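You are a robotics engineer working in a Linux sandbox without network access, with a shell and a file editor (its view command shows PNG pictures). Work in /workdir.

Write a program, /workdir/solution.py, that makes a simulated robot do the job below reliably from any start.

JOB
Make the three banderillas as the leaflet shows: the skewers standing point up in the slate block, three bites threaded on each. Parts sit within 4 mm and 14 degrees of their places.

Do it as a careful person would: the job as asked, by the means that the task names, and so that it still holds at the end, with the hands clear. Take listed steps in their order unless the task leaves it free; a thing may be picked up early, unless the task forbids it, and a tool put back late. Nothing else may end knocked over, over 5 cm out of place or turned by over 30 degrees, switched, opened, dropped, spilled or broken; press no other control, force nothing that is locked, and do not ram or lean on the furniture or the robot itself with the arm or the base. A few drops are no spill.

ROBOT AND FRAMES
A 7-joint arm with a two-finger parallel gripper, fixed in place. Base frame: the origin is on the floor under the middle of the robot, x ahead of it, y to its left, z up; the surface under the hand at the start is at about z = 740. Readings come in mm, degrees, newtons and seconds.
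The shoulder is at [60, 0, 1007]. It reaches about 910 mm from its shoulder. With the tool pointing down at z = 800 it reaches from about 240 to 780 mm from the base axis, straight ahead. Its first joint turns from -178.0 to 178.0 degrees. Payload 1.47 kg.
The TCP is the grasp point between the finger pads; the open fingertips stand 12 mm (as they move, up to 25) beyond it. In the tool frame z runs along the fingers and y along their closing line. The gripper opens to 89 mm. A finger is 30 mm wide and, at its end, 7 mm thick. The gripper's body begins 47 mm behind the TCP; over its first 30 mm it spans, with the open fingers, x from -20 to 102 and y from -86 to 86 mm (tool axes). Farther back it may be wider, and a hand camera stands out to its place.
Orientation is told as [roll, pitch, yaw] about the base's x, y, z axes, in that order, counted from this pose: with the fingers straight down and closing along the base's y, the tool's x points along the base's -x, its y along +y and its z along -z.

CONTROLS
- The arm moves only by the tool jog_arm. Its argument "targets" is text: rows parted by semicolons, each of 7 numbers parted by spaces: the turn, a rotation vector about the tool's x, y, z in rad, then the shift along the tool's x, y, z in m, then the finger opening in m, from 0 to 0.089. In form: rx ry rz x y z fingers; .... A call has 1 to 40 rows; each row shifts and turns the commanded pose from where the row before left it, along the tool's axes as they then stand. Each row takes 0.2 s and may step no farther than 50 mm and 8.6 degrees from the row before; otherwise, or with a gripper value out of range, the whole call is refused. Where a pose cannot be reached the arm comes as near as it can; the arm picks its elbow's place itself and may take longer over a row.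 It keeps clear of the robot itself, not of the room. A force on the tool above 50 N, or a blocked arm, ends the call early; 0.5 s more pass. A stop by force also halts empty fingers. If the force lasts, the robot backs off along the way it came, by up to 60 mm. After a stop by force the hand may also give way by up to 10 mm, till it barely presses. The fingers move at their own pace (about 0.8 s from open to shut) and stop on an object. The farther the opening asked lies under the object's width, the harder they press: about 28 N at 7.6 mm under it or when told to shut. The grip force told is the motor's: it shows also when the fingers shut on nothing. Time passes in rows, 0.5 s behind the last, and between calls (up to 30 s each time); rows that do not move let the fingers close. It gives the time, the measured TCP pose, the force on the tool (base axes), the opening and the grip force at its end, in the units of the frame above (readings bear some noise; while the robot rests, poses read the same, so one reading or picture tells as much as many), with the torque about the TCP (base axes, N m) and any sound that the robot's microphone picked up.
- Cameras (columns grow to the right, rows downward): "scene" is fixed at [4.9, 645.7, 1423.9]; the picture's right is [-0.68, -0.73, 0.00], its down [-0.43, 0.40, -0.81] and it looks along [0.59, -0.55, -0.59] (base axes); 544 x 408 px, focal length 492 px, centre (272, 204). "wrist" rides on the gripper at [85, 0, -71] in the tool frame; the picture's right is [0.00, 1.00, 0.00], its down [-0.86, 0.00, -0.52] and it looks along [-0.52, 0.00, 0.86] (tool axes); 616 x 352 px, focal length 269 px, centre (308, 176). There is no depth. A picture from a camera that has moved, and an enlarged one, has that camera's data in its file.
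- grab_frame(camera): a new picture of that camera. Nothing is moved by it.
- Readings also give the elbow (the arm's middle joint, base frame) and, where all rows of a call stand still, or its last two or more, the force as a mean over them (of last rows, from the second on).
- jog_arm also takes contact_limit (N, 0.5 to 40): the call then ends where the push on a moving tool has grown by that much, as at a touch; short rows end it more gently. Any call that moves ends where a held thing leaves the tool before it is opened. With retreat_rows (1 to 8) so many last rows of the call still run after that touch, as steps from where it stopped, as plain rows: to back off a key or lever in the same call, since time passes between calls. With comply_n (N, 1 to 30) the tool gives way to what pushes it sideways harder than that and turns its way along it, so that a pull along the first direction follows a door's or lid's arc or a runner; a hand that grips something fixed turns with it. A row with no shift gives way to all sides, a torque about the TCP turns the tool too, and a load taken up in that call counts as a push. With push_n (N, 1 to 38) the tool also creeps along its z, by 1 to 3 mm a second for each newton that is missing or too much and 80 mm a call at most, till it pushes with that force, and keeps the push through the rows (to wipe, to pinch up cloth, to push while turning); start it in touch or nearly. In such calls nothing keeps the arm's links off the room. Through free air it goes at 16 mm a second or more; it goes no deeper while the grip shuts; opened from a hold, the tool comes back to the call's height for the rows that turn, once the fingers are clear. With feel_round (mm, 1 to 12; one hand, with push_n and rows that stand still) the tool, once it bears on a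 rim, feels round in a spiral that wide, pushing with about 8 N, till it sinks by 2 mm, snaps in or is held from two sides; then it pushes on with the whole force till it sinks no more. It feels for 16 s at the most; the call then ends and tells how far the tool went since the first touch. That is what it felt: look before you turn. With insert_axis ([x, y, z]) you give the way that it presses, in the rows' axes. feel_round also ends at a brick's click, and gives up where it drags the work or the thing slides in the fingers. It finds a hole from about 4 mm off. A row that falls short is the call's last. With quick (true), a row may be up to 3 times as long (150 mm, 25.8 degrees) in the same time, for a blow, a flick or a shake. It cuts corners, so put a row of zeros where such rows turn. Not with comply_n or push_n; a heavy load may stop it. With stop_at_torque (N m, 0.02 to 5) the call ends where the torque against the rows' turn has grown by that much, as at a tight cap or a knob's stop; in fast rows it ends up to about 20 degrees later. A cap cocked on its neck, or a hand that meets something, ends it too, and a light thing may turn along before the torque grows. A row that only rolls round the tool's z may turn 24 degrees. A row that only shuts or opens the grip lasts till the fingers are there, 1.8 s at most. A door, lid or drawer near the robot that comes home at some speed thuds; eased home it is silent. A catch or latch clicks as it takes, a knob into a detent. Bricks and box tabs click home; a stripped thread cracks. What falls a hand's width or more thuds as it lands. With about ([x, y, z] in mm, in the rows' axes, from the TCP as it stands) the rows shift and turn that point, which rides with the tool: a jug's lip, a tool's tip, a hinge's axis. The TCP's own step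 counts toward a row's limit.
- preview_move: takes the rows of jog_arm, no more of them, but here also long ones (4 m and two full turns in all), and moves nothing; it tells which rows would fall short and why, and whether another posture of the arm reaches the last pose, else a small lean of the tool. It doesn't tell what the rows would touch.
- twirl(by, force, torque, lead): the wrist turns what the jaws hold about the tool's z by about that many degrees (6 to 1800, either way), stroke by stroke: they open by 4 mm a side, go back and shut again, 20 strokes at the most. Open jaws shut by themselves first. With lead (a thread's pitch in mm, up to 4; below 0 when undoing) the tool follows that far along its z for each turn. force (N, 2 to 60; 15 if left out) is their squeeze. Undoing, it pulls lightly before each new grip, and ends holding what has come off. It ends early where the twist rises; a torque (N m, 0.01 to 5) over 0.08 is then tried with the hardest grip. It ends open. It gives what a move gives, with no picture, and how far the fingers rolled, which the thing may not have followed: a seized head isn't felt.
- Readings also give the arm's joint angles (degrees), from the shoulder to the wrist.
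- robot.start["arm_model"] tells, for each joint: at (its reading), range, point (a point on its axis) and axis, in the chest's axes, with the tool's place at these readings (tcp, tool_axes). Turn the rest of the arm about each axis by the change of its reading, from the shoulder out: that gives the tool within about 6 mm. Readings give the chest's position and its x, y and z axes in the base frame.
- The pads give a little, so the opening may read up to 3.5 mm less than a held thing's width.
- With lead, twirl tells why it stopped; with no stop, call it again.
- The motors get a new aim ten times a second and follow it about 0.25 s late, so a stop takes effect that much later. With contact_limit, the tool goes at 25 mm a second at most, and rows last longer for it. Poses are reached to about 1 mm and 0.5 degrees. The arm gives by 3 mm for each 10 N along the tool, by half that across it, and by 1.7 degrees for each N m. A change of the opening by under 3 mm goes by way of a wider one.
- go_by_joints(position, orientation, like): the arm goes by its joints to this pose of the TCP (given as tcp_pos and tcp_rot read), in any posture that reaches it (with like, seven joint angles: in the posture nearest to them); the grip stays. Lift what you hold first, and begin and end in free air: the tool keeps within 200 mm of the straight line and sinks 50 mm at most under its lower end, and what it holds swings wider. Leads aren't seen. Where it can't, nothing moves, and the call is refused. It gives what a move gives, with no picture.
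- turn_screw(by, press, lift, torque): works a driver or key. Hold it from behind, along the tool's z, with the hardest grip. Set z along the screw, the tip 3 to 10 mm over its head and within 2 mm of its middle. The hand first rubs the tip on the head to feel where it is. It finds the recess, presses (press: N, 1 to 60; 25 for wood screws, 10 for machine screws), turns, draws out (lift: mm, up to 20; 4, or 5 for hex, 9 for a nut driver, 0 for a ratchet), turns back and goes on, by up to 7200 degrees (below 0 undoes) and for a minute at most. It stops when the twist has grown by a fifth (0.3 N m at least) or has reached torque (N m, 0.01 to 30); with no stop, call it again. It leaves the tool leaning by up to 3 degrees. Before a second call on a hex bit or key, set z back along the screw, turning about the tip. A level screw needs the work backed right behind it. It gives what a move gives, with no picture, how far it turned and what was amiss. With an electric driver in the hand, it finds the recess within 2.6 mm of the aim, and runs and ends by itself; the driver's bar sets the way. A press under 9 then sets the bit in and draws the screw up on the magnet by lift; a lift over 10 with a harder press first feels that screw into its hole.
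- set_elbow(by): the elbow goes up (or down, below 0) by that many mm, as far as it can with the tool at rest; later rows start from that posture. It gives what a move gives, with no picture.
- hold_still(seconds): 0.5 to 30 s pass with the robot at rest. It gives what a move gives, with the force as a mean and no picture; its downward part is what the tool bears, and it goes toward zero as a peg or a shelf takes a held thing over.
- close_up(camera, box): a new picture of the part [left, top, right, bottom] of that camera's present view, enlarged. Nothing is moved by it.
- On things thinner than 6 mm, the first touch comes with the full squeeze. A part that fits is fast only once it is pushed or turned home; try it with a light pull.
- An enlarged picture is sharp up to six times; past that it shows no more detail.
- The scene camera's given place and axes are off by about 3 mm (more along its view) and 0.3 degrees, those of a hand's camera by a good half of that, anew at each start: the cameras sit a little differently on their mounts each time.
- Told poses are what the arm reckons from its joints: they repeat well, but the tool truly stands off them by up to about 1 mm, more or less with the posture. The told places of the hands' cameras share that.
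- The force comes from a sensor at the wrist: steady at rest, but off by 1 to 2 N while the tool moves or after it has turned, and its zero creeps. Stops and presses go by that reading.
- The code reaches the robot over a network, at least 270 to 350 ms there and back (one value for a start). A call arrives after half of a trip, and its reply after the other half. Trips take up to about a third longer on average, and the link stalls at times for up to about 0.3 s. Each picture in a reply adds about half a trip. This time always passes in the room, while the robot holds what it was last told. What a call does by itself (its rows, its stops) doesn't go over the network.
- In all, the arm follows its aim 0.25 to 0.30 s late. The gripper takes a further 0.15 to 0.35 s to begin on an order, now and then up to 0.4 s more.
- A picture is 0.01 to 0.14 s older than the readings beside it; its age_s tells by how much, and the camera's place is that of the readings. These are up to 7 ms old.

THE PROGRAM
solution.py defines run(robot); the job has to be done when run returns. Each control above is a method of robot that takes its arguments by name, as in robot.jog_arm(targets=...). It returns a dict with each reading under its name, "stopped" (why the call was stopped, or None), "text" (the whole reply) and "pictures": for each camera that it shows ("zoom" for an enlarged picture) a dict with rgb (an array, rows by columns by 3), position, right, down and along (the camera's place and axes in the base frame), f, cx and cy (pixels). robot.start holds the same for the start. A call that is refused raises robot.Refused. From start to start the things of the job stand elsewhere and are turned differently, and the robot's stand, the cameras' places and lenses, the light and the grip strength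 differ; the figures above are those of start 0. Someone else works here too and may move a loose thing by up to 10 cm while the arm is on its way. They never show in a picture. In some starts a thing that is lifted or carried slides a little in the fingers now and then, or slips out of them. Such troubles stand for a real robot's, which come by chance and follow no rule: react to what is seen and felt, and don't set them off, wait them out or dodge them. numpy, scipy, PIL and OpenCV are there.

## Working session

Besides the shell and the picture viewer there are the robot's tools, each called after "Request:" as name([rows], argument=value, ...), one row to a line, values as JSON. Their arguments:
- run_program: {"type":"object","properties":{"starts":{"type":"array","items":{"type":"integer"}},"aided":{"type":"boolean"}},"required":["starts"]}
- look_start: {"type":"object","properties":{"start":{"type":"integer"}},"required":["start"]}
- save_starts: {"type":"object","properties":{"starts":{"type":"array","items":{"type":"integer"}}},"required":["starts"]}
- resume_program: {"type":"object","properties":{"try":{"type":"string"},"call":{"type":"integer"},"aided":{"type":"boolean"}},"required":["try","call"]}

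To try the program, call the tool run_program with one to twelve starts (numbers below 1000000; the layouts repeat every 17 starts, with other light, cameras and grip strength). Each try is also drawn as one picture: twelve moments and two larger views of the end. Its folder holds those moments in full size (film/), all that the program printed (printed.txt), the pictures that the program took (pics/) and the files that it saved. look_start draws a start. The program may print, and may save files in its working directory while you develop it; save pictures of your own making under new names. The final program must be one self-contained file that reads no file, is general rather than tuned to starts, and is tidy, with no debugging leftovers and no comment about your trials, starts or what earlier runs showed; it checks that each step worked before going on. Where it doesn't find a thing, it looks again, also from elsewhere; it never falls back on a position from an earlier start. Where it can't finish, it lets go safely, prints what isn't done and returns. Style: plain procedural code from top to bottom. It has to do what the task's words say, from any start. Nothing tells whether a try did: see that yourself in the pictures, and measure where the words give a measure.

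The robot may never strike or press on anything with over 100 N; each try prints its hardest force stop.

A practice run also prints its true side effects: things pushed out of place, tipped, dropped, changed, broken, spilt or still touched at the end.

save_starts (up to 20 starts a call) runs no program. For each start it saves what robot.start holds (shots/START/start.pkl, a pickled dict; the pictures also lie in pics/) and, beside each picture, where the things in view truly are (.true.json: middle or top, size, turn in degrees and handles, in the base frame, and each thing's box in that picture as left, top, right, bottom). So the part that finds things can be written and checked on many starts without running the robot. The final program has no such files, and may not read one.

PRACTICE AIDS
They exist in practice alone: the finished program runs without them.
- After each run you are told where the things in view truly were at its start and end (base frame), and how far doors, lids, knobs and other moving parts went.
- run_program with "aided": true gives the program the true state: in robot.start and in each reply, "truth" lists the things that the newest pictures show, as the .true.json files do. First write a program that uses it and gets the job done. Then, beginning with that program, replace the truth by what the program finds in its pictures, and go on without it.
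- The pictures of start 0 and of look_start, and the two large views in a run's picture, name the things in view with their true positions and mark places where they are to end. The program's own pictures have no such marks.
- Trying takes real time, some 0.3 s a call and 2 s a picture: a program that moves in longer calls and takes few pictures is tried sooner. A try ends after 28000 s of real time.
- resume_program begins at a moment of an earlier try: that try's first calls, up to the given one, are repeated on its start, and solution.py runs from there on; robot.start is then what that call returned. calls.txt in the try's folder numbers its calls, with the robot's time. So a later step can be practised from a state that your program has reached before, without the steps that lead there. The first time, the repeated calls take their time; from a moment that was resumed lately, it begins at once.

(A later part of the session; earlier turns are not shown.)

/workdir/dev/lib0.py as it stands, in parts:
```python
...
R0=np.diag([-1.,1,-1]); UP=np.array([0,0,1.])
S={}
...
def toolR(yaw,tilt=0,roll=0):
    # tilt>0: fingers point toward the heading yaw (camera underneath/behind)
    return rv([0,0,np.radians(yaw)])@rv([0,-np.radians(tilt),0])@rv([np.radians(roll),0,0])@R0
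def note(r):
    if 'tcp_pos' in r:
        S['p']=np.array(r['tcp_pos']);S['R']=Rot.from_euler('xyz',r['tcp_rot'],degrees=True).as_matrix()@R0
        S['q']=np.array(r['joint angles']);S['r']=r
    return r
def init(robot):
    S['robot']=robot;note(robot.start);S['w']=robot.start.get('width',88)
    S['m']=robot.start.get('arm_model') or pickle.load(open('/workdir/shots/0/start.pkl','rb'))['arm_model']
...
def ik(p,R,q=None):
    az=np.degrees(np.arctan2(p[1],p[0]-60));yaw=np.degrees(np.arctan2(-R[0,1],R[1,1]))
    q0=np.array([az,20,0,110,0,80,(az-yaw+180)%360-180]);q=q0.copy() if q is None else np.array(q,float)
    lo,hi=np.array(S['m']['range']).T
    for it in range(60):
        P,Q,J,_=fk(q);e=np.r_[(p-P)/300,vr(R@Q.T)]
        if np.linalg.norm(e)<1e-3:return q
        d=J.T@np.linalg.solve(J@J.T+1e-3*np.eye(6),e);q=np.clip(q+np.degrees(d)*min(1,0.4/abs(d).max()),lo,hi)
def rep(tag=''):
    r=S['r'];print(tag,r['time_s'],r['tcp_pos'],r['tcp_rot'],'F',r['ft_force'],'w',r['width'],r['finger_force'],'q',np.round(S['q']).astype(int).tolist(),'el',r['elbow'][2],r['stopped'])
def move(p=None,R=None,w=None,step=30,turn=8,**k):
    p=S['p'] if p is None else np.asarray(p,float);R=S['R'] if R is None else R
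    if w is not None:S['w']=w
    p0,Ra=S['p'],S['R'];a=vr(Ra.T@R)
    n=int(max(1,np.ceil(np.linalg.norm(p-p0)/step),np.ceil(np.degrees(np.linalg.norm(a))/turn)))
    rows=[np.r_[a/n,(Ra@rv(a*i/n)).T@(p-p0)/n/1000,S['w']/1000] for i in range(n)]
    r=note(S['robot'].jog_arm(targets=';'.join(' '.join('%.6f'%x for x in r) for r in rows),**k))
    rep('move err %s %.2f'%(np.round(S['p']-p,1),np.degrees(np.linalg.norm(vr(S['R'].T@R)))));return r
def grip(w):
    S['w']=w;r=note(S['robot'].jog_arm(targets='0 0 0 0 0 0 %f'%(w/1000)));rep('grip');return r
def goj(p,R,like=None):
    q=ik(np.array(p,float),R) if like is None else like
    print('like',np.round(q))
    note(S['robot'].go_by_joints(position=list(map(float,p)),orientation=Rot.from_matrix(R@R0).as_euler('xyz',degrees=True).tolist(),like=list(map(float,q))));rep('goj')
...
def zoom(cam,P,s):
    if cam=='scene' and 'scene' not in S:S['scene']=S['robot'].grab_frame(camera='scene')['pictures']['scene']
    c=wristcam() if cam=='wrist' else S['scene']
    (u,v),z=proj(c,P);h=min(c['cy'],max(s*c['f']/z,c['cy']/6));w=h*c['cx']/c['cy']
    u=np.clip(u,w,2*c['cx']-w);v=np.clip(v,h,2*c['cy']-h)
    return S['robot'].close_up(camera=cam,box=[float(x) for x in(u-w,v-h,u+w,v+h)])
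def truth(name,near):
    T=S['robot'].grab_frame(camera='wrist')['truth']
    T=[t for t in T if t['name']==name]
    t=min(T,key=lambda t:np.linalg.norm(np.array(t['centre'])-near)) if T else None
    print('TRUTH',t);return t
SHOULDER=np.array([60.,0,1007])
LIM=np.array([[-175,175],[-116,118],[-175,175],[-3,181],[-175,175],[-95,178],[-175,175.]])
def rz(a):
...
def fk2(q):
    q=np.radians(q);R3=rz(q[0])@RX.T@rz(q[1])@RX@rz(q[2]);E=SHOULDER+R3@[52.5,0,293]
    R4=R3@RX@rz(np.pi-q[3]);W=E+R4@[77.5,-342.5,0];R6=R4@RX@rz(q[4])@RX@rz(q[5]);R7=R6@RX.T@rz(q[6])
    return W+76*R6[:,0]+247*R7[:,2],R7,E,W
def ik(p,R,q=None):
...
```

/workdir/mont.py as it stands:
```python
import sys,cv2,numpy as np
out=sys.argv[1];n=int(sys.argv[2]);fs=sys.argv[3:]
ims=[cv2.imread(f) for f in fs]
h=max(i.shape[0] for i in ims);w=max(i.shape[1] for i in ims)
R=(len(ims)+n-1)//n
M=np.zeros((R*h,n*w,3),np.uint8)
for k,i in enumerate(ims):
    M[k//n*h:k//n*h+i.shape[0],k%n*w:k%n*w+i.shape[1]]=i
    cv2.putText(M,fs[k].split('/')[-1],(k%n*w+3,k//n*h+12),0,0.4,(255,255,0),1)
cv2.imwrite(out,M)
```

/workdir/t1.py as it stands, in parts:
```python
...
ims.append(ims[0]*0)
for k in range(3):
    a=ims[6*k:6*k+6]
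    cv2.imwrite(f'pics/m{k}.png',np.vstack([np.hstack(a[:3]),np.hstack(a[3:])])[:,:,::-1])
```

View /workdir/pics/a.png

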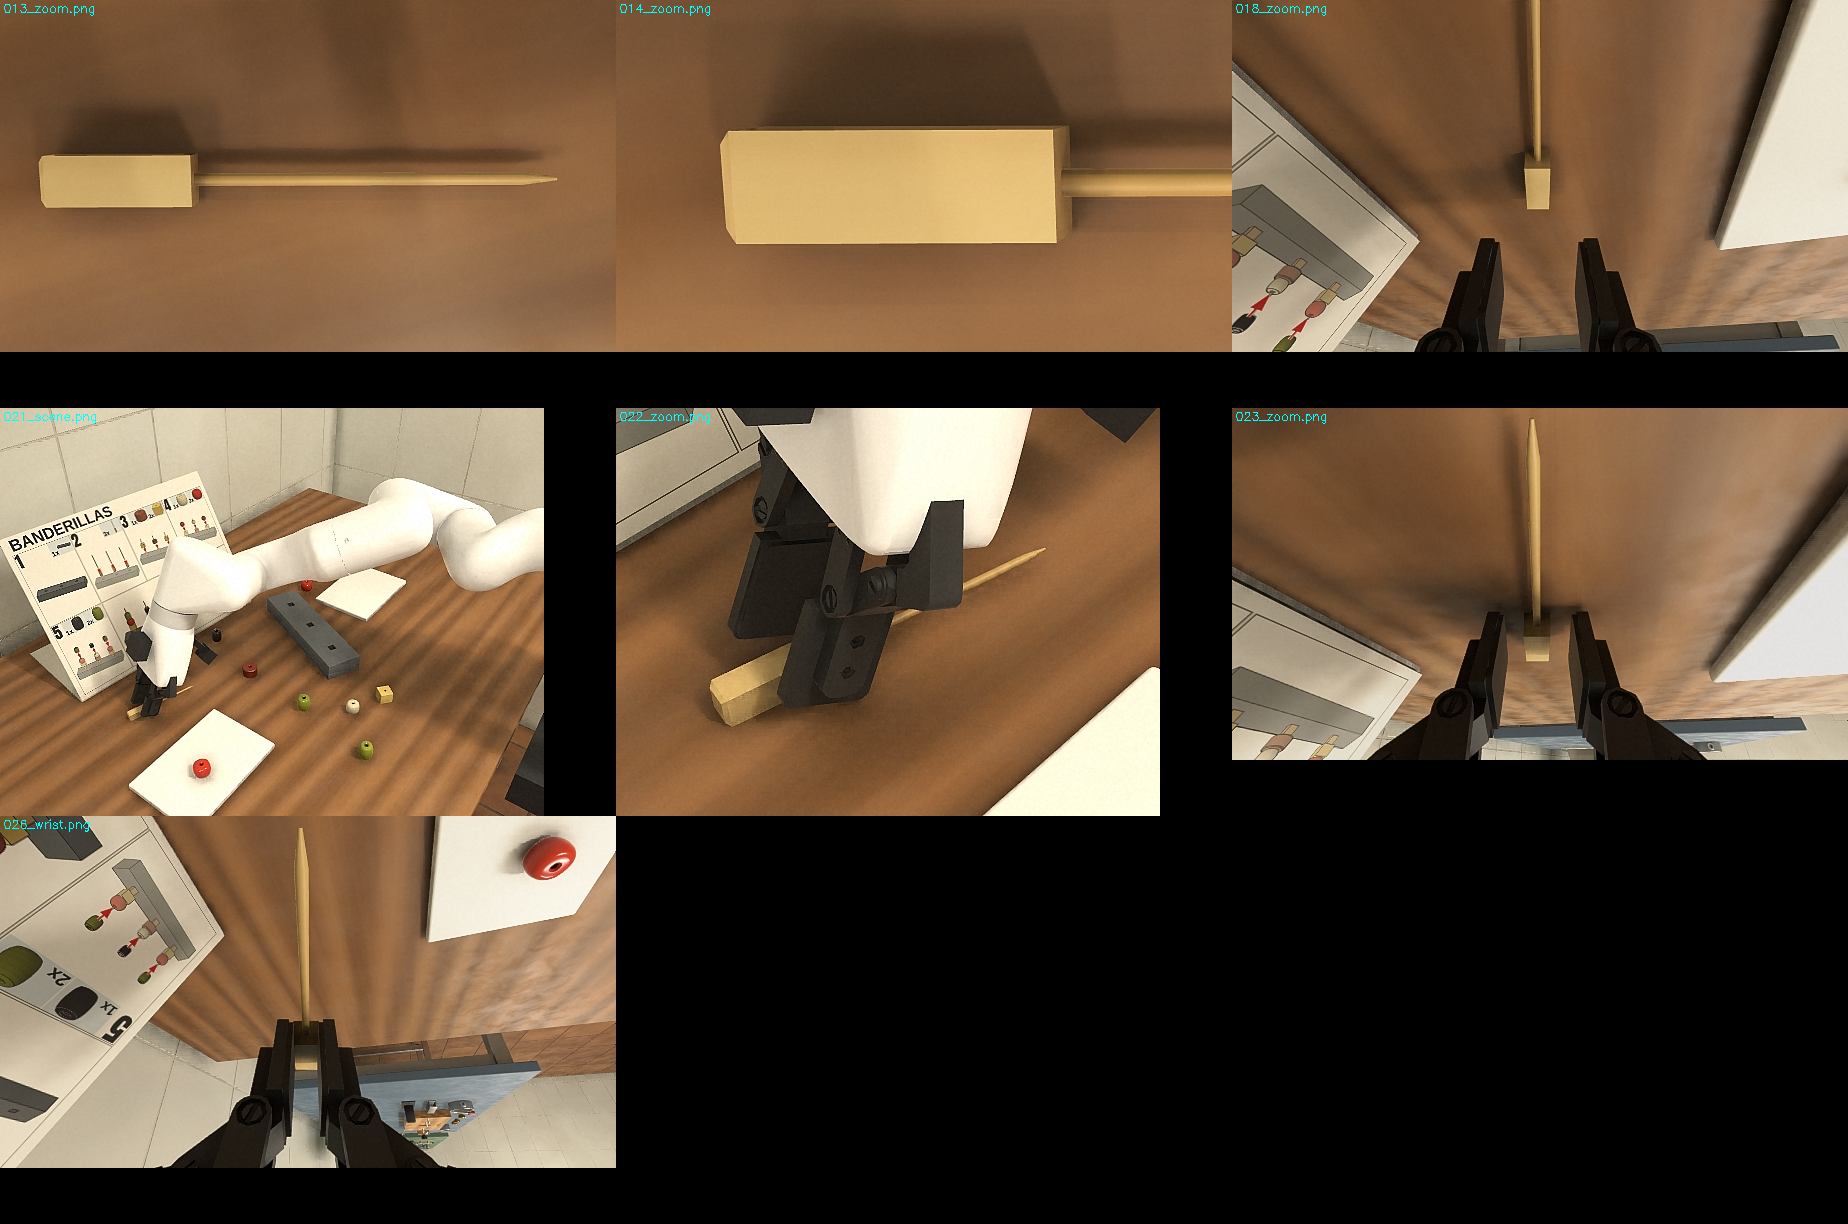

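```bash
cd /workdir; sed -i 's/\[-95,178\]/[5,178]/' dev/lib0.py; cat > solution.py <<'E'
import sys;sys.path.insert(0,'/workdir/dev')
from lib0 import *
def run(robot):
    init(robot);S['w']=0
    sl=np.array([597,128,772.]);e=np.array([np.cos(np.radians(-25)),np.sin(np.radians(-25)),0])
    bt=np.array([15,0,25])+toolR(0,25).T@[41,0,4.5]
    hole=sl-80*e
    R2=toolR(-115,-65)
    goj(hole+[0,0,120]-R2@bt,R2)
    move(hole+[0,0,15]-R2@bt,R2)
    move(hole+[0,0,4]-R2@bt,R2)
    truth('skewer',hole)
    zoom('scene',hole+[0,0,40],70);zoom('wrist',hole+[0,0,15],30)
    print(hole,bt)
    move(hole+[0,0,-12]-R2@bt,R2,contact_limit=8,step=2)
    zoom('scene',hole+[0,0,40],70)
    truth('skewer',hole)
    grip(30)
    zoom('scene',hole+[0,0,40],70)
    truth('skewer',hole)
    move(S['p']-40*R2[:,2])
    zoom('scene',hole+[0,0,40],70)
E
```

```text
(no output)
```

Request:
resume_program(try="006_start1", call=22, aided=true)

```text
start 1: the program crashed; ended at 28 s after 1 calls; force stops 0; side effects: bn skewer0 is still touched; picture: runs/007_start1/film.png
truly, at the start (base frame, mm): slate block middle [597.0, 128.0, 756.0], turned -25.0 degrees; skewer middle [698.0, 437.0, 746.0], turned 74.0 degrees; cheese cube middle [396.0, 193.0, 750.0], turned -130.0 degrees; cherry pepper middle [535.0, 506.0, 760.0], turned 13.0 degrees; green olive middle [360.0, 323.0, 753.0], turned -108.0 degrees; skewer middle [810.0, -1.0, 746.0], turned 88.0 degrees; chorizo piece middle [624.0, 286.0, 749.0], turned 27.0 degrees; cocktail onion middle [425.0, 252.0, 749.0], turned 46.0 degrees; black olive middle [742.0, 249.0, 751.0], turned 9.0 degrees; skewer middle [699.0, -116.0, 746.0], turned 74.0 degrees; cheese cube middle [885.0, -5.0, 750.0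], turned 12.0 degrees; cherry pepper middle [703.0, -15.0, 750.0], turned -117.0 degrees; green olive middle [495.0, 298.0, 753.0], turned -148.0 degrees; small board middle [595.0, -80.0, 745.0], turned -90.0 degrees
truly, at the end (base frame, mm): slate block middle [597.0, 128.0, 756.0], turned -25.0 degrees; skewer middle [697.0, 437.0, 895.0], turned 159.0 degrees; cheese cube middle [396.0, 193.0, 750.0], turned -130.0 degrees; cherry pepper middle [535.0, 506.0, 760.0], turned 13.0 degrees; green olive middle [360.0, 323.0, 753.0], turned -108.0 degrees; skewer middle [810.0, -1.0, 746.0], turned 88.0 degrees; chorizo piece middle [624.0, 286.0, 749.0], turned 27.0 degrees; cocktail onion middle [425.0, 252.0, 749.0], turned 46.0 degrees; black olive middle [742.0, 249.0, 751.0], turned 9.0 degrees; skewer middle [699.0, -116.0, 746.0], turned 74.0 degrees; cheese cube middle [885.0, -5.0, 750.0], turned 12.0 degrees; cherry pepper middle [703.0, -15.0, 750.0], turned -117.0 degrees; green olive middle [495.0, 298.0, 753.0], turned -148.0 degrees; small board middle [545.0, 491.0, 745.0], turned -89.0 degrees; leaflet middle [886.0, 304.0, 873.0], turned -95.0 degrees
like [-91.  75.  84. 147. -44.  13. -47.]
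Traceback (most recent call last):
  File "solution.py", line 9, in run
    goj(hole+[0,0,120]-R2@bt,R2)
    ~~~^^^^^^^^^^^^^^^^^^^^^^^^^
  File "/workdir/dev/lib0.py", line 50, in goj
    note(S['robot'].go_by_joints(position=list(map(float,p)),orientation=Rot.from_matrix(R@R0).as_euler('xyz',degrees=True).tolist(),like=list(map(float,q))));rep('goj')
         ~~~~~~~~~~~~~~~~~~~~~~~^^^^^^^^^^^^^^^^^^^^^^^^^^^^^^^^^^^^^^^^^^^^^^^^^^^^^^^^^^^^^^^^^^^^^^^^^^^^^^^^^^^^^^^^^^^^^^^^^^^^^^^^^^^^^^^^^^^^^^^^^^^^^
Refused: it found no way there; nothing moved
```

```bash
cd /workdir; P=$(ls -d runs/*|tail -1); python3 mont.py pics/a.png 3 $(ls $P/pics/*.png | tail -n 9); cat $P/calls.txt | tail -3
```

```text
20 24.2 s close_up
21 25.8 s jog_arm
22 27.9 s jog_armls: cannot access 'runs/007_start1/pics/*.png': No such file or directory
Traceback (most recent call last):
  File "/workdir/mont.py", line 4, in <module>
    h=max(i.shape[0] for i in ims);w=max(i.shape[1] for i in ims)
ValueError: max() iterable argument is empty
```

View /workdir/pics/a.png

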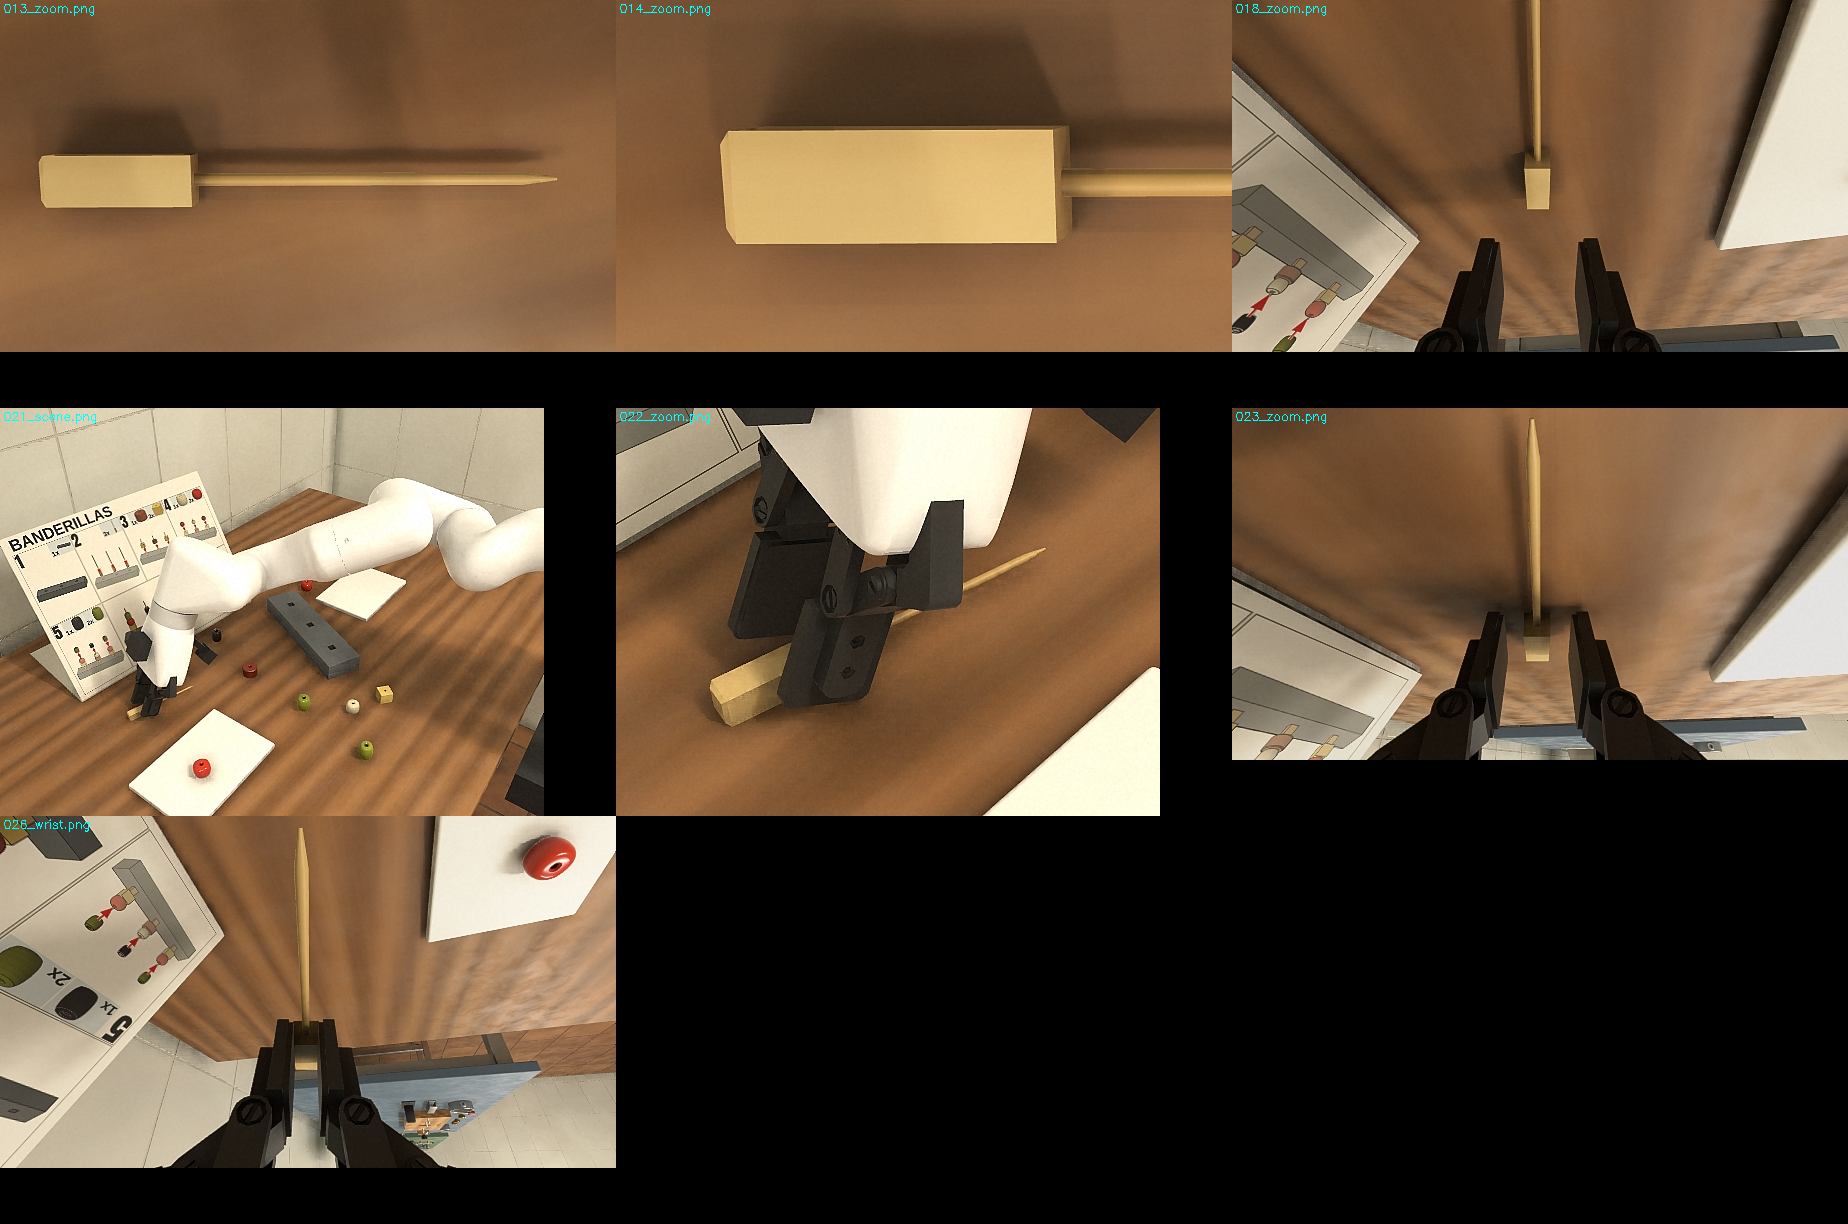

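```bash
cd /workdir; sed -i 's/\[5,178\]/[-95,178]/' dev/lib0.py; cat >> dev/lib0.py <<'E'
def goq(q):
    p,R,_,_=fk2(q)
    note(S['robot'].go_by_joints(position=list(map(float,p)),orientation=Rot.from_matrix(R@R0).as_euler('xyz',degrees=True).tolist(),like=list(map(float,q))));rep('goq %s'%q.round())
def route(a,b,depth=0):
    P=np.array([fk2(a+(b-a)*t)[0] for t in np.linspace(0,1,13)]);L=np.linspace(P[0],P[-1],13)
    if depth>2 or(np.linalg.norm(P-L,axis=1).max()<150 and P[:,2].min()>min(P[0,2],P[-1,2])-25):return [b]
    m=(a+b)/2;T=L[6]+[0,0,30]
    for i in range(10):
        p=fk2(m)[0];J=np.array([fk2(m+np.eye(7)[j])[0]-p for j in(0,1,3)]).T
        m[[0,1,3]]+=np.clip(np.linalg.solve(J.T@J+np.eye(3),J.T@(T-p)),-10,10)
    return route(a,m,depth+1)+route(m,b,depth+1)
def goj(p,R):
    for q in route(S['q'],ik(np.array(p,float),R)):goq(q)
E
```

```text
(no output)
```

Request:
resume_program(try="006_start1", call=22, aided=true)

```text
start 1: the program crashed; ended at 28 s after 1 calls; force stops 0; side effects: bn skewer0 is still touched; picture: runs/008_start1/film.png
truly, at the start (base frame, mm): slate block middle [597.0, 128.0, 756.0], turned -25.0 degrees; skewer middle [698.0, 437.0, 746.0], turned 74.0 degrees; cheese cube middle [396.0, 193.0, 750.0], turned -130.0 degrees; cherry pepper middle [535.0, 506.0, 760.0], turned 13.0 degrees; green olive middle [360.0, 323.0, 753.0], turned -108.0 degrees; skewer middle [810.0, -1.0, 746.0], turned 88.0 degrees; chorizo piece middle [624.0, 286.0, 749.0], turned 27.0 degrees; cocktail onion middle [425.0, 252.0, 749.0], turned 46.0 degrees; black olive middle [742.0, 249.0, 751.0], turned 9.0 degrees; skewer middle [699.0, -116.0, 746.0], turned 74.0 degrees; cheese cube middle [885.0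, -5.0, 750.0], turned 12.0 degrees; cherry pepper middle [703.0, -15.0, 750.0], turned -117.0 degrees; green olive middle [495.0, 298.0, 753.0], turned -148.0 degrees; small board middle [595.0, -80.0, 745.0], turned -90.0 degrees
truly, at the end (base frame, mm): slate block middle [597.0, 128.0, 756.0], turned -25.0 degrees; skewer middle [697.0, 437.0, 895.0], turned 159.0 degrees; cheese cube middle [396.0, 193.0, 750.0], turned -130.0 degrees; cherry pepper middle [535.0, 506.0, 760.0], turned 13.0 degrees; green olive middle [360.0, 323.0, 753.0], turned -108.0 degrees; skewer middle [810.0, -1.0, 746.0], turned 88.0 degrees; chorizo piece middle [624.0, 286.0, 749.0], turned 27.0 degrees; cocktail onion middle [425.0, 252.0, 749.0], turned 46.0 degrees; black olive middle [742.0, 249.0, 751.0], turned 9.0 degrees; skewer middle [699.0, -116.0, 746.0], turned 74.0 degrees; cheese cube middle [885.0, -5.0, 750.0], turned 12.0 degrees; cherry pepper middle [703.0, -15.0, 750.0], turned -117.0 degrees; green olive middle [495.0, 298.0, 753.0], turned -148.0 degrees; small board middle [545.0, 491.0, 745.0], turned -89.0 degrees; leaflet middle [886.0, 304.0, 873.0], turned -95.0 degrees
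Traceback (most recent call last):
  File "solution.py", line 9, in run
    goj(hole+[0,0,120]-R2@bt,R2)
    ~~~^^^^^^^^^^^^^^^^^^^^^^^^^
  File "/workdir/dev/lib0.py", line 108, in goj
    for q in route(S['q'],ik(np.array(p,float),R)):goq(q)
                                                   ~~~^^^
  File "/workdir/dev/lib0.py", line 98, in goq
    note(S['robot'].go_by_joints(position=list(map(float,p)),orientation=Rot.from_matrix(R@R0).as_euler('xyz',degrees=True).tolist(),like=list(map(float,q))));rep('goq %s'%q.round())
         ~~~~~~~~~~~~~~~~~~~~~~~^^^^^^^^^^^^^^^^^^^^^^^^^^^^^^^^^^^^^^^^^^^^^^^^^^^^^^^^^^^^^^^^^^^^^^^^^^^^^^^^^^^^^^^^^^^^^^^^^^^^^^^^^^^^^^^^^^^^^^^^^^^^^
Refused: it found no way there; nothing moved
```

```bash
cd /workdir; rm pics/a.png; P=$(ls -d runs/*|tail -1); python3 mont.py pics/a.png 3 $(ls $P/pics/*.png | tail -n 9); cat $P/calls.txt | tail -3
```

```text
20 24.2 s close_up
21 25.8 s jog_arm
22 27.9 s jog_armls: cannot access 'runs/008_start1/pics/*.png': No such file or directory
Traceback (most recent call last):
  File "/workdir/mont.py", line 4, in <module>
    h=max(i.shape[0] for i in ims);w=max(i.shape[1] for i in ims)
ValueError: max() iterable argument is empty
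```

View /workdir/pics/a.png

```text
The path /workdir/pics/a.png does not exist. Please provide a valid path.
```

```bash
cd /workdir; python3 - <<'E'
s=open('solution.py').read()
s=s.replace("    goj(hole+[0,0,120]-R2@bt,R2)\n","""    for k in range(3):
        try:
            print([(q.round(),fk2(q)[0].round()) for q in route(S['q'],ik(hole+[0,0,120]-R2@bt,R2))])
            goj(hole+[0,0,120]-R2@bt,R2);break
        except robot.Refused as ex:
            print(ex);move(S['p']+[-80,-40,0])
""")
open('solution.py','w').write(s)
E
```

```text
(no output)
```

Request:
resume_program(try="006_start1", call=22, aided=true)

```text
start 1: the program crashed; ended at 37 s after 13 calls; force stops 0; side effects: bn skewer0 is still touched; picture: runs/009_start1/film.png
truly, at the start (base frame, mm): slate block middle [597.0, 128.0, 756.0], turned -25.0 degrees; skewer middle [698.0, 437.0, 746.0], turned 74.0 degrees; cheese cube middle [396.0, 193.0, 750.0], turned -130.0 degrees; cherry pepper middle [535.0, 506.0, 760.0], turned 13.0 degrees; green olive middle [360.0, 323.0, 753.0], turned -108.0 degrees; skewer middle [810.0, -1.0, 746.0], turned 88.0 degrees; chorizo piece middle [624.0, 286.0, 749.0], turned 27.0 degrees; cocktail onion middle [425.0, 252.0, 749.0], turned 46.0 degrees; black olive middle [742.0, 249.0, 751.0], turned 9.0 degrees; skewer middle [699.0, -116.0, 746.0], turned 74.0 degrees; cheese cube middle [885.0, -5.0, 750.0], turned 12.0 degrees; cherry pepper middle [703.0, -15.0, 750.0], turned -117.0 degrees; green olive middle [495.0, 298.0, 753.0], turned -148.0 degrees; small board middle [595.0, -80.0, 745.0], turned -90.0 degrees
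truly, at the end (base frame, mm): slate block middle [597.0, 128.0, 756.0], turned -25.0 degrees; skewer middle [680.0, 428.0, 896.0], turned -136.0 degrees; cheese cube middle [396.0, 193.0, 750.0], turned -130.0 degrees; cherry pepper middle [535.0, 506.0, 760.0], turned 13.0 degrees; green olive middle [360.0, 323.0, 753.0], turned -108.0 degrees; skewer middle [810.0, -1.0, 746.0], turned 88.0 degrees; chorizo piece middle [624.0, 286.0, 749.0], turned 27.0 degrees; cocktail onion middle [425.0, 252.0, 749.0], turned 46.0 degrees; black olive middle [742.0, 249.0, 751.0], turned 9.0 degrees; skewer middle [699.0, -116.0, 746.0], turned 74.0 degrees; cheese cube middle [885.0, -5.0, 750.0], turned 12.0 degrees; cherry pepper middle [703.0, -15.0, 750.0], turned -117.0 degrees; green olive middle [495.0, 298.0, 753.0], turned -148.0 degrees; small board middle [545.0, 491.0, 745.0], turned -89.0 degrees; leaflet middle [886.0, 304.0, 873.0], turned -95.0 degrees
y([ 23.,  12.,   2., 122., -38.,   4.,  81.]), array([609., 299., 956.])), (array([-18.,  26.,   2., 128., -94., -63.,  29.]), array([514., 140., 930.]))]
it found no way there; nothing moved
move err [64.1 32.2  0. ] 0.37 29.4 [687.0, 451.3, 920.4] [0.1, -24.8, 73.9] F [0.1, 0.1, -0.1] w 12.0 27.8 q [30, 84, -9, -3, 26, 81, 137] el 988.9 None
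[(array([ 30.,  11.,  -3., 122., -34.,   9.,  83.]), array([601., 295., 955.])), (array([-18.,  26.,   2., 128., -94., -63.,  29.]), array([514., 140., 930.]))]
it found no way there; nothing moved
move err [79.6 40.5  0.2] 0.20 30.9 [686.6, 451.8, 920.6] [0.0, -24.9, 73.8] F [0.2, 0.0, -0.2] w 12.0 28.0 q [30, 84, -9, -3, 26, 81, 137] el 988.1 None
[(array([ 30.,  11.,  -3., 122., -34.,   9.,  83.]), array([601., 296., 955.])), (array([-18.,  26.,   2., 128., -94., -63.,  29.]), array([514., 140., 930.]))]
it found no way there; nothing moved
move err [79.3 39.1  0. ] 0.10 32.3 [685.9, 450.9, 920.6] [0.0, -24.8, 73.8] F [0.0, 0.0, -0.1] w 12.0 27.8 q [30, 84, -9, -4, 26, 82, 137] el 986.0 None
move err [171.9 311.4  95.9] 173.35 33.4 [686.0, 451.0, 920.9] [0.0, -24.9, 74.4] F [-0.1, 0.1, -0.1] w 12.0 27.8 q [30, 84, -9, -4, 26, 82, 136] el 987.9 None
move err [172.4 310.5 106.7] 172.76 34.5 [686.5, 450.1, 920.7] [-0.4, -24.5, 75.0] F [0.0, 0.0, -0.2] w 12.0 27.6 q [30, 83, -9, -3, 26, 82, 136] el 989.1 None
TRUTH {'name': 'skewer', 'centre': [680.0, 428.0, 896.0], 'size': [12.0, 12.0, 124.0], 'yaw': -136.0, 'tilt': 90, 'foot_top_z': [890.0, 903.0]}
[524.49537704 161.80946094 772.        ] [-24.06040145   0.          38.24896369]
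Traceback (most recent call last):
  File "solution.py", line 20, in run
    move(hole+[0,0,-12]-R2@bt,R2,contact_limit=8,step=2)
    ~~~~^^^^^^^^^^^^^^^^^^^^^^^^^^^^^^^^^^^^^^^^^^^^^^^^
  File "/workdir/dev/lib0.py", line 43, in move
    r=note(S['robot'].jog_arm(targets=';'.join(' '.join('%.6f'%x for x in r) for r in rows),**k))
           ~~~~~~~~~~~~~~~~~~^^^^^^^^^^^^^^^^^^^^^^^^^^^^^^^^^^^^^^^^^^^^^^^^^^^^^^^^^^^^^^^^^^^
Refused: targets must be text of numbers, spaces and semicolons
```

```bash
cd /workdir; sed -i 's/^    for k in range(3):/    move(S["p"]+[-30,-20,120])\n    for k in range(3):/' solution.py
```

```text
(no output)
```

Request:
resume_program(try="006_start1", call=21, aided=true)

```text
start 1: the program ran to its end; ended at 51 s after 22 calls; force stops 0; side effects: none; picture: runs/010_start1/film.png
truly, at the start (base frame, mm): slate block middle [597.0, 128.0, 756.0], turned -25.0 degrees; skewer middle [698.0, 437.0, 746.0], turned 74.0 degrees; cheese cube middle [396.0, 193.0, 750.0], turned -130.0 degrees; cherry pepper middle [535.0, 506.0, 760.0], turned 13.0 degrees; green olive middle [360.0, 323.0, 753.0], turned -108.0 degrees; skewer middle [810.0, -1.0, 746.0], turned 88.0 degrees; chorizo piece middle [624.0, 286.0, 749.0], turned 27.0 degrees; cocktail onion middle [425.0, 252.0, 749.0], turned 46.0 degrees; black olive middle [742.0, 249.0, 751.0], turned 9.0 degrees; skewer middle [699.0, -116.0, 746.0], turned 74.0 degrees; cheese cube middle [885.0, -5.0, 750.0], turned 12.0 degrees; cherry pepper middle [703.0, -15.0, 750.0], turned -117.0 degrees; green olive middle [495.0, 298.0, 753.0], turned -148.0 degrees; small board middle [595.0, -80.0, 745.0], turned -90.0 degrees
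truly, at the end (base frame, mm): slate block middle [597.0, 128.0, 756.0], turned -25.0 degrees; skewer middle [525.0, 163.0, 814.0], turned 64.0 degrees; cheese cube middle [396.0, 193.0, 750.0], turned -130.0 degrees; cherry pepper middle [535.0, 506.0, 760.0], turned 13.0 degrees; green olive middle [360.0, 323.0, 753.0], turned -108.0 degrees; skewer middle [810.0, -1.0, 746.0], turned 88.0 degrees; chorizo piece middle [624.0, 286.0, 749.0], turned 27.0 degrees; cocktail onion middle [425.0, 252.0, 749.0], turned 46.0 degrees; black olive middle [742.0, 249.0, 751.0], turned 9.0 degrees; skewer middle [699.0, -116.0, 746.0], turned 74.0 degrees; cheese cube middle [885.0, -5.0, 750.0], turned 12.0 degrees; cherry pepper middle [703.0, -15.0, 750.0], turned -117.0 degrees; green olive middle [495.0, 298.0, 753.0], turned -148.0 degrees; small board middle [595.0, -80.0, 745.0], turned -90.0 degrees; small board middle [545.0, 491.0, 745.0], turned -89.0 degrees; leaflet middle [886.0, 304.0, 873.0], turned -95.0 degrees
00 27.9 [674.7, 440.3, 890.9] [0.0, -25.0, 74.1] F [0.1, 0.1, -0.3] w 12.0 27.8 q [31, 50, 2, 62, 20, 50, 127] el 1152.9 None
[(array([ 21.,  12.,   2., 128., -37.,  -6.,  78.]), array([594., 290., 940.])), (array([-18.,  26.,   2., 128., -94., -63.,  29.]), array([514., 140., 930.]))]
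goq [ 21.  12.   2. 128. -37.  -6.  78.] 30.7 [593.9, 290.3, 940.4] [-35.4, 29.8, 153.2] F [0.4, 0.4, 0.0] w 12.0 28.2 q [24, 12, 0, 129, -30, -6, 72] el 1284.0 None
it found no way there; nothing moved
move err [ 1.4 -0.4  1.7] 0.28 33.3 [515.3, 249.9, 942.1] [-35.2, 29.6, 153.2] F [0.4, 0.9, 1.1] w 12.0 28.1 q [27, -1, -10, 137, -86, -8, 123] el 1300.9 None
[(array([-18.,  26.,   2., 128., -94., -63.,  29.]), array([514., 140., 930.]))]
it found no way there; nothing moved
move err [-1.2  0.2 -2. ] 0.22 35.3 [434.1, 210.1, 940.1] [-35.3, 29.8, 153.1] F [0.2, 0.1, -0.2] w 12.0 28.1 q [25, -16, -10, 149, -112, -8, 147] el 1303.0 None
[(array([-18.,  26.,   2., 128., -94., -63.,  29.]), array([514., 140., 930.]))]
it found no way there; nothing moved
move err [-0.1 -0.3  0. ] 0.00 37.2 [354.0, 169.8, 940.1] [-35.3, 29.8, 153.1] F [-0.1, 0.1, 0.3] w 12.0 27.9 q [-1, -37, 8, 164, -114, -21, 147] el 1272.9 None
move err [ 0.1  0.6 -0.4] 0.30 40.2 [514.2, 140.2, 824.6] [-0.5, 64.8, -115.4] F [0.4, 0.7, -0.1] w 12.0 28.2 q [111, -74, -113, 116, -173, -20, 78] el 1067.9 None
move err [ 0.5 -0.   0.2] 0.30 41.3 [514.6, 139.6, 814.2] [-0.1, 65.3, -115.1] F [0.3, 0.4, 0.2] w 12.0 28.1 q [111, -76, -114, 116, -174, -20, 77] el 1057.1 None
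TRUTH {'name': 'skewer', 'centre': [524.0, 162.0, 838.0], 'size': [12.0, 12.0, 124.0], 'yaw': 64.0, 'tilt': 0, 'foot_top_z': [776.0, 900.0]}
[524.49537704 161.80946094 772.        ] [-24.06040145   0.          38.24896369]
move err [0.3 0.3 0.2] 0.10 45.9 [514.4, 139.9, 798.2] [0.0, 65.1, -115.0] F [0.0, -0.2, 0.1] w 12.0 27.8 q [113, -74, -122, 116, -154, -20, 55] el 1059.0 None
TRUTH {'name': 'skewer', 'centre': [524.0, 162.0, 822.0], 'size': [12.0, 12.0, 124.0], 'yaw': 65.0, 'tilt': 0, 'foot_top_z': [760.0, 884.0]}
grip 48.4 [514.5, 139.9, 798.4] [0.0, 65.1, -114.9] F [0.0, -0.1, -0.1] w 30.0 0.2 q [113, -74, -122, 116, -154, -20, 55] el 1059.0 None
TRUTH {'name': 'skewer', 'centre': [525.0, 163.0, 814.0], 'size': [12.0, 12.0, 124.0], 'yaw': 64.0, 'tilt': 0, 'foot_top_z': [752.0, 876.0]}
move err [-0.3 -1.1  0.1] 0.14 50.7 [498.9, 105.9, 815.4] [0.1, 65.0, -114.9] F [0.3, -0.4, -0.3] w 30.0 0.1 q [108, -70, -122, 119, -154, -25, 55] el 1081.0 None
```

```bash
cd /workdir; P=$(ls -d runs/*|tail -1); head -8 $P/printed.txt; python3 mont.py pics/a.png 3 $(ls $P/pics/*.png | tail -n 9); cat $P/calls.txt | tail -3
```

```text
move err [0.4 0.4 0.4] 0.00 27.9 [674.7, 440.3, 890.9] [0.0, -25.0, 74.1] F [0.1, 0.1, -0.3] w 12.0 27.8 q [31, 50, 2, 62, 20, 50, 127] el 1152.9 None
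[(array([ 21.,  12.,   2., 128., -37.,  -6.,  78.]), array([594., 290., 940.])), (array([-18.,  26.,   2., 128., -94., -63.,  29.]), array([514., 140., 930.]))]
goq [ 21.  12.   2. 128. -37.  -6.  78.] 30.7 [593.9, 290.3, 940.4] [-35.4, 29.8, 153.2] F [0.4, 0.4, 0.0] w 12.0 28.2 q [24, 12, 0, 129, -30, -6, 72] el 1284.0 None
it found no way there; nothing moved
move err [ 1.4 -0.4  1.7] 0.28 33.3 [515.3, 249.9, 942.1] [-35.2, 29.6, 153.2] F [0.4, 0.9, 1.1] w 12.0 28.1 q [27, -1, -10, 137, -86, -8, 123] el 1300.9 None
[(array([-18.,  26.,   2., 128., -94., -63.,  29.]), array([514., 140., 930.]))]
it found no way there; nothing moved
move err [-1.2  0.2 -2. ] 0.22 35.3 [434.1, 210.1, 940.1] [-35.3, 29.8, 153.1] F [0.2, 0.1, -0.2] w 12.0 28.1 q [25, -16, -10, 149, -112, -8, 147] el 1303.0 None
38 49.2 s grab_frame
39 50.7 s jog_arm
40 51.0 s close_up
```

View /workdir/pics/a.png

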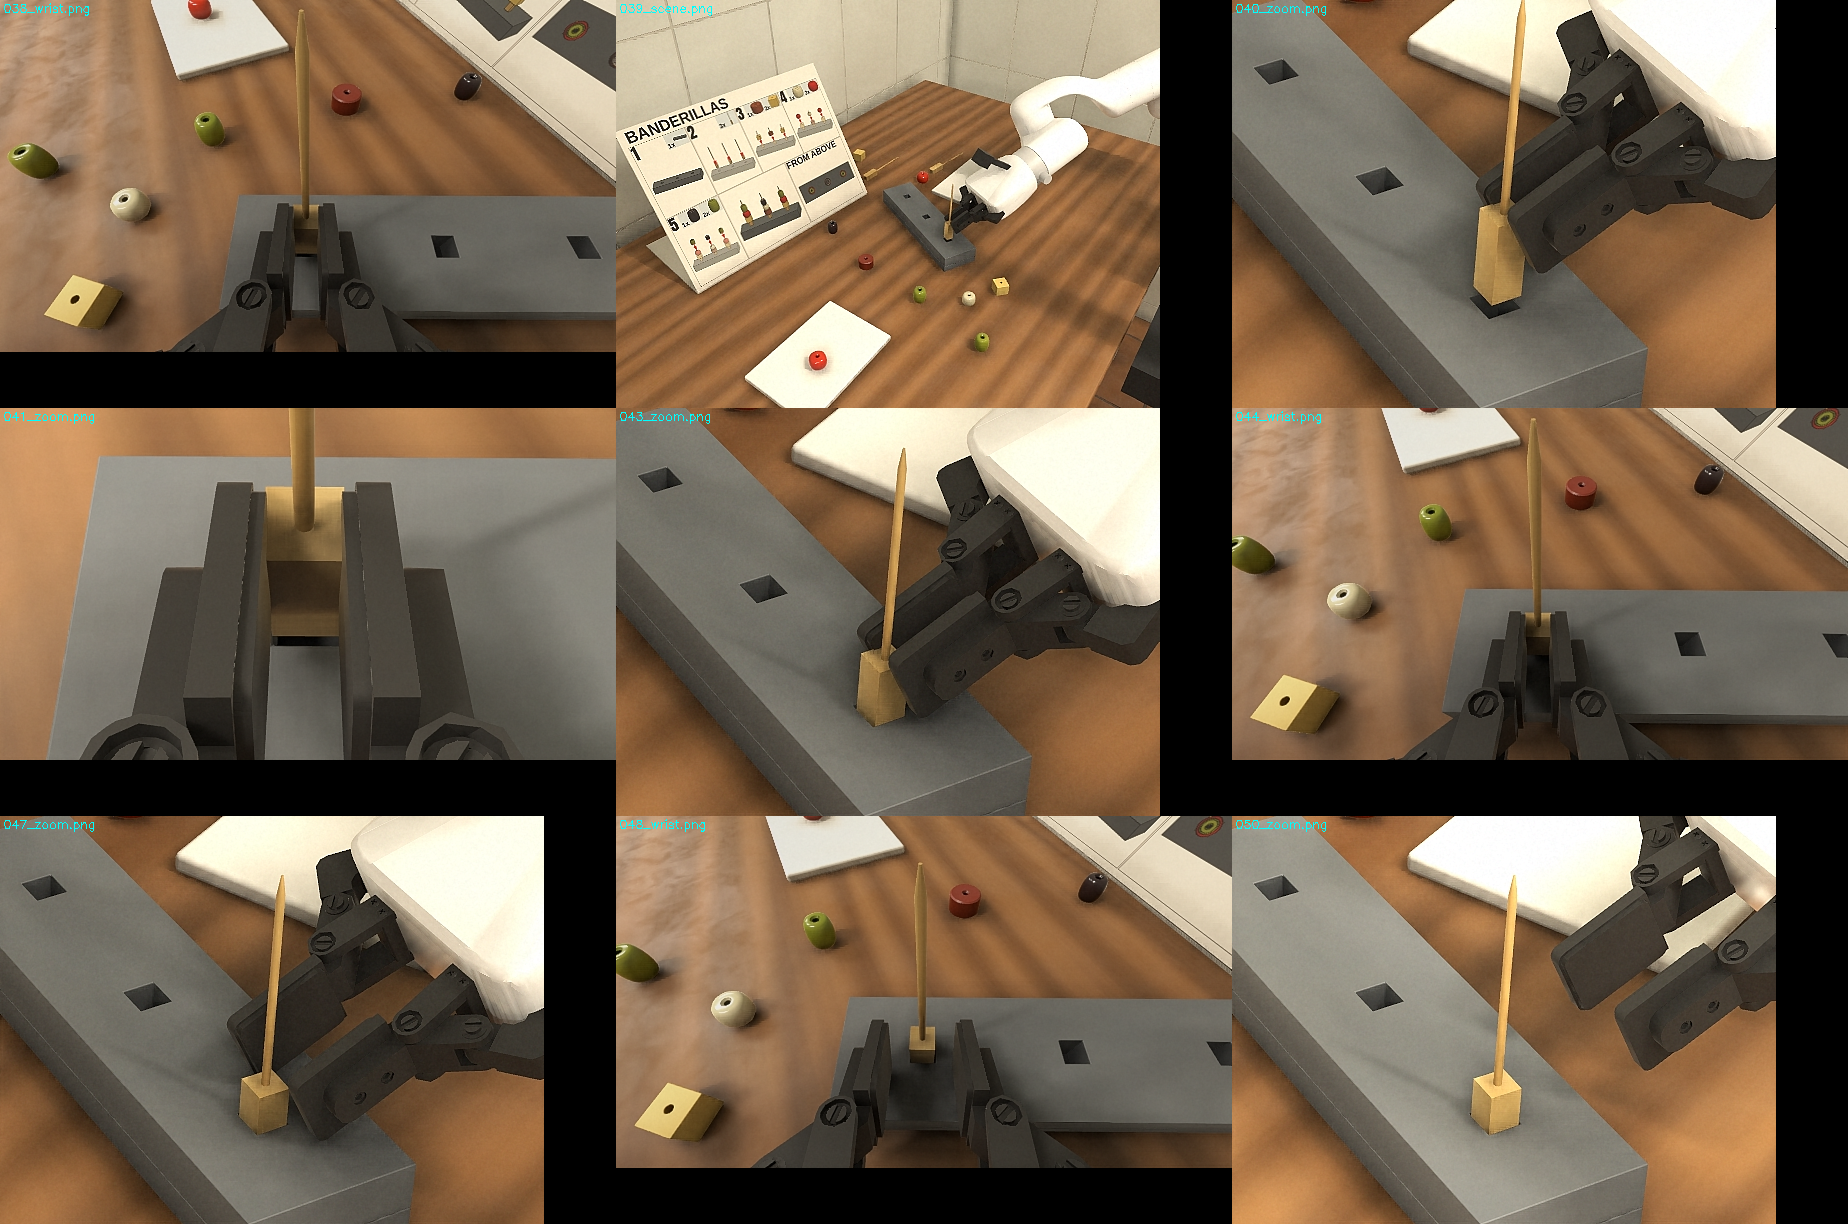

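```bash
cd /workdir; cat > solution.py <<'E'
import sys;sys.path.insert(0,'/workdir/dev')
from lib0 import *
def run(robot):
    init(robot);S['w']=50
    move(S['p']+[0,0,150])
    goq(ik(np.array([500,100,980.]),toolR(180,0))) if 0 else None
    move([500,100,980],toolR(-150,0))
    try:goq(ik(np.array([500,100,980.]),toolR(180,0)))
    except robot.Refused as e:print(e)
    tip=np.array([524.7,162.5,876])
    for name,c,h,yaw,w in(('cheese cube',[396,193,750],20,-130,22),('cherry pepper',[535,506,760.5],21,-140,28),('green olive',[495,298,753],26,-140,22)):
        c=np.array(c,float);R=toolR(yaw,-20);g=np.array([0,0,19.])
        p=c-R@g
        goj(p+[0,0,160],R);move(p+[0,0,50],R,w=50);zoom('wrist',c,18);move(p,R,contact_limit=6);grip(0)
        g=S['R'].T@(c-S['p']);g[1]=0
        move(p+[0,0,160],R)
        R=toolR(-115,-20)
        goj(tip+[0,0,h/2+25]-R@g,R);move(tip+[0,0,h/2+4]-R@g,R)
        zoom('wrist',S['p']+R@g,25);truth(name,tip)
        move(tip+[0,0,h/2-30]-R@g,R,contact_limit=6,step=4)
        zoom('wrist',S['p']+R@g,25);truth(name,tip)
        grip(50);truth(name,tip)
        move(S['p']+[0,0,70]);zoom('scene',tip-[0,0,50],70)
E
```

```text
(no output)
```

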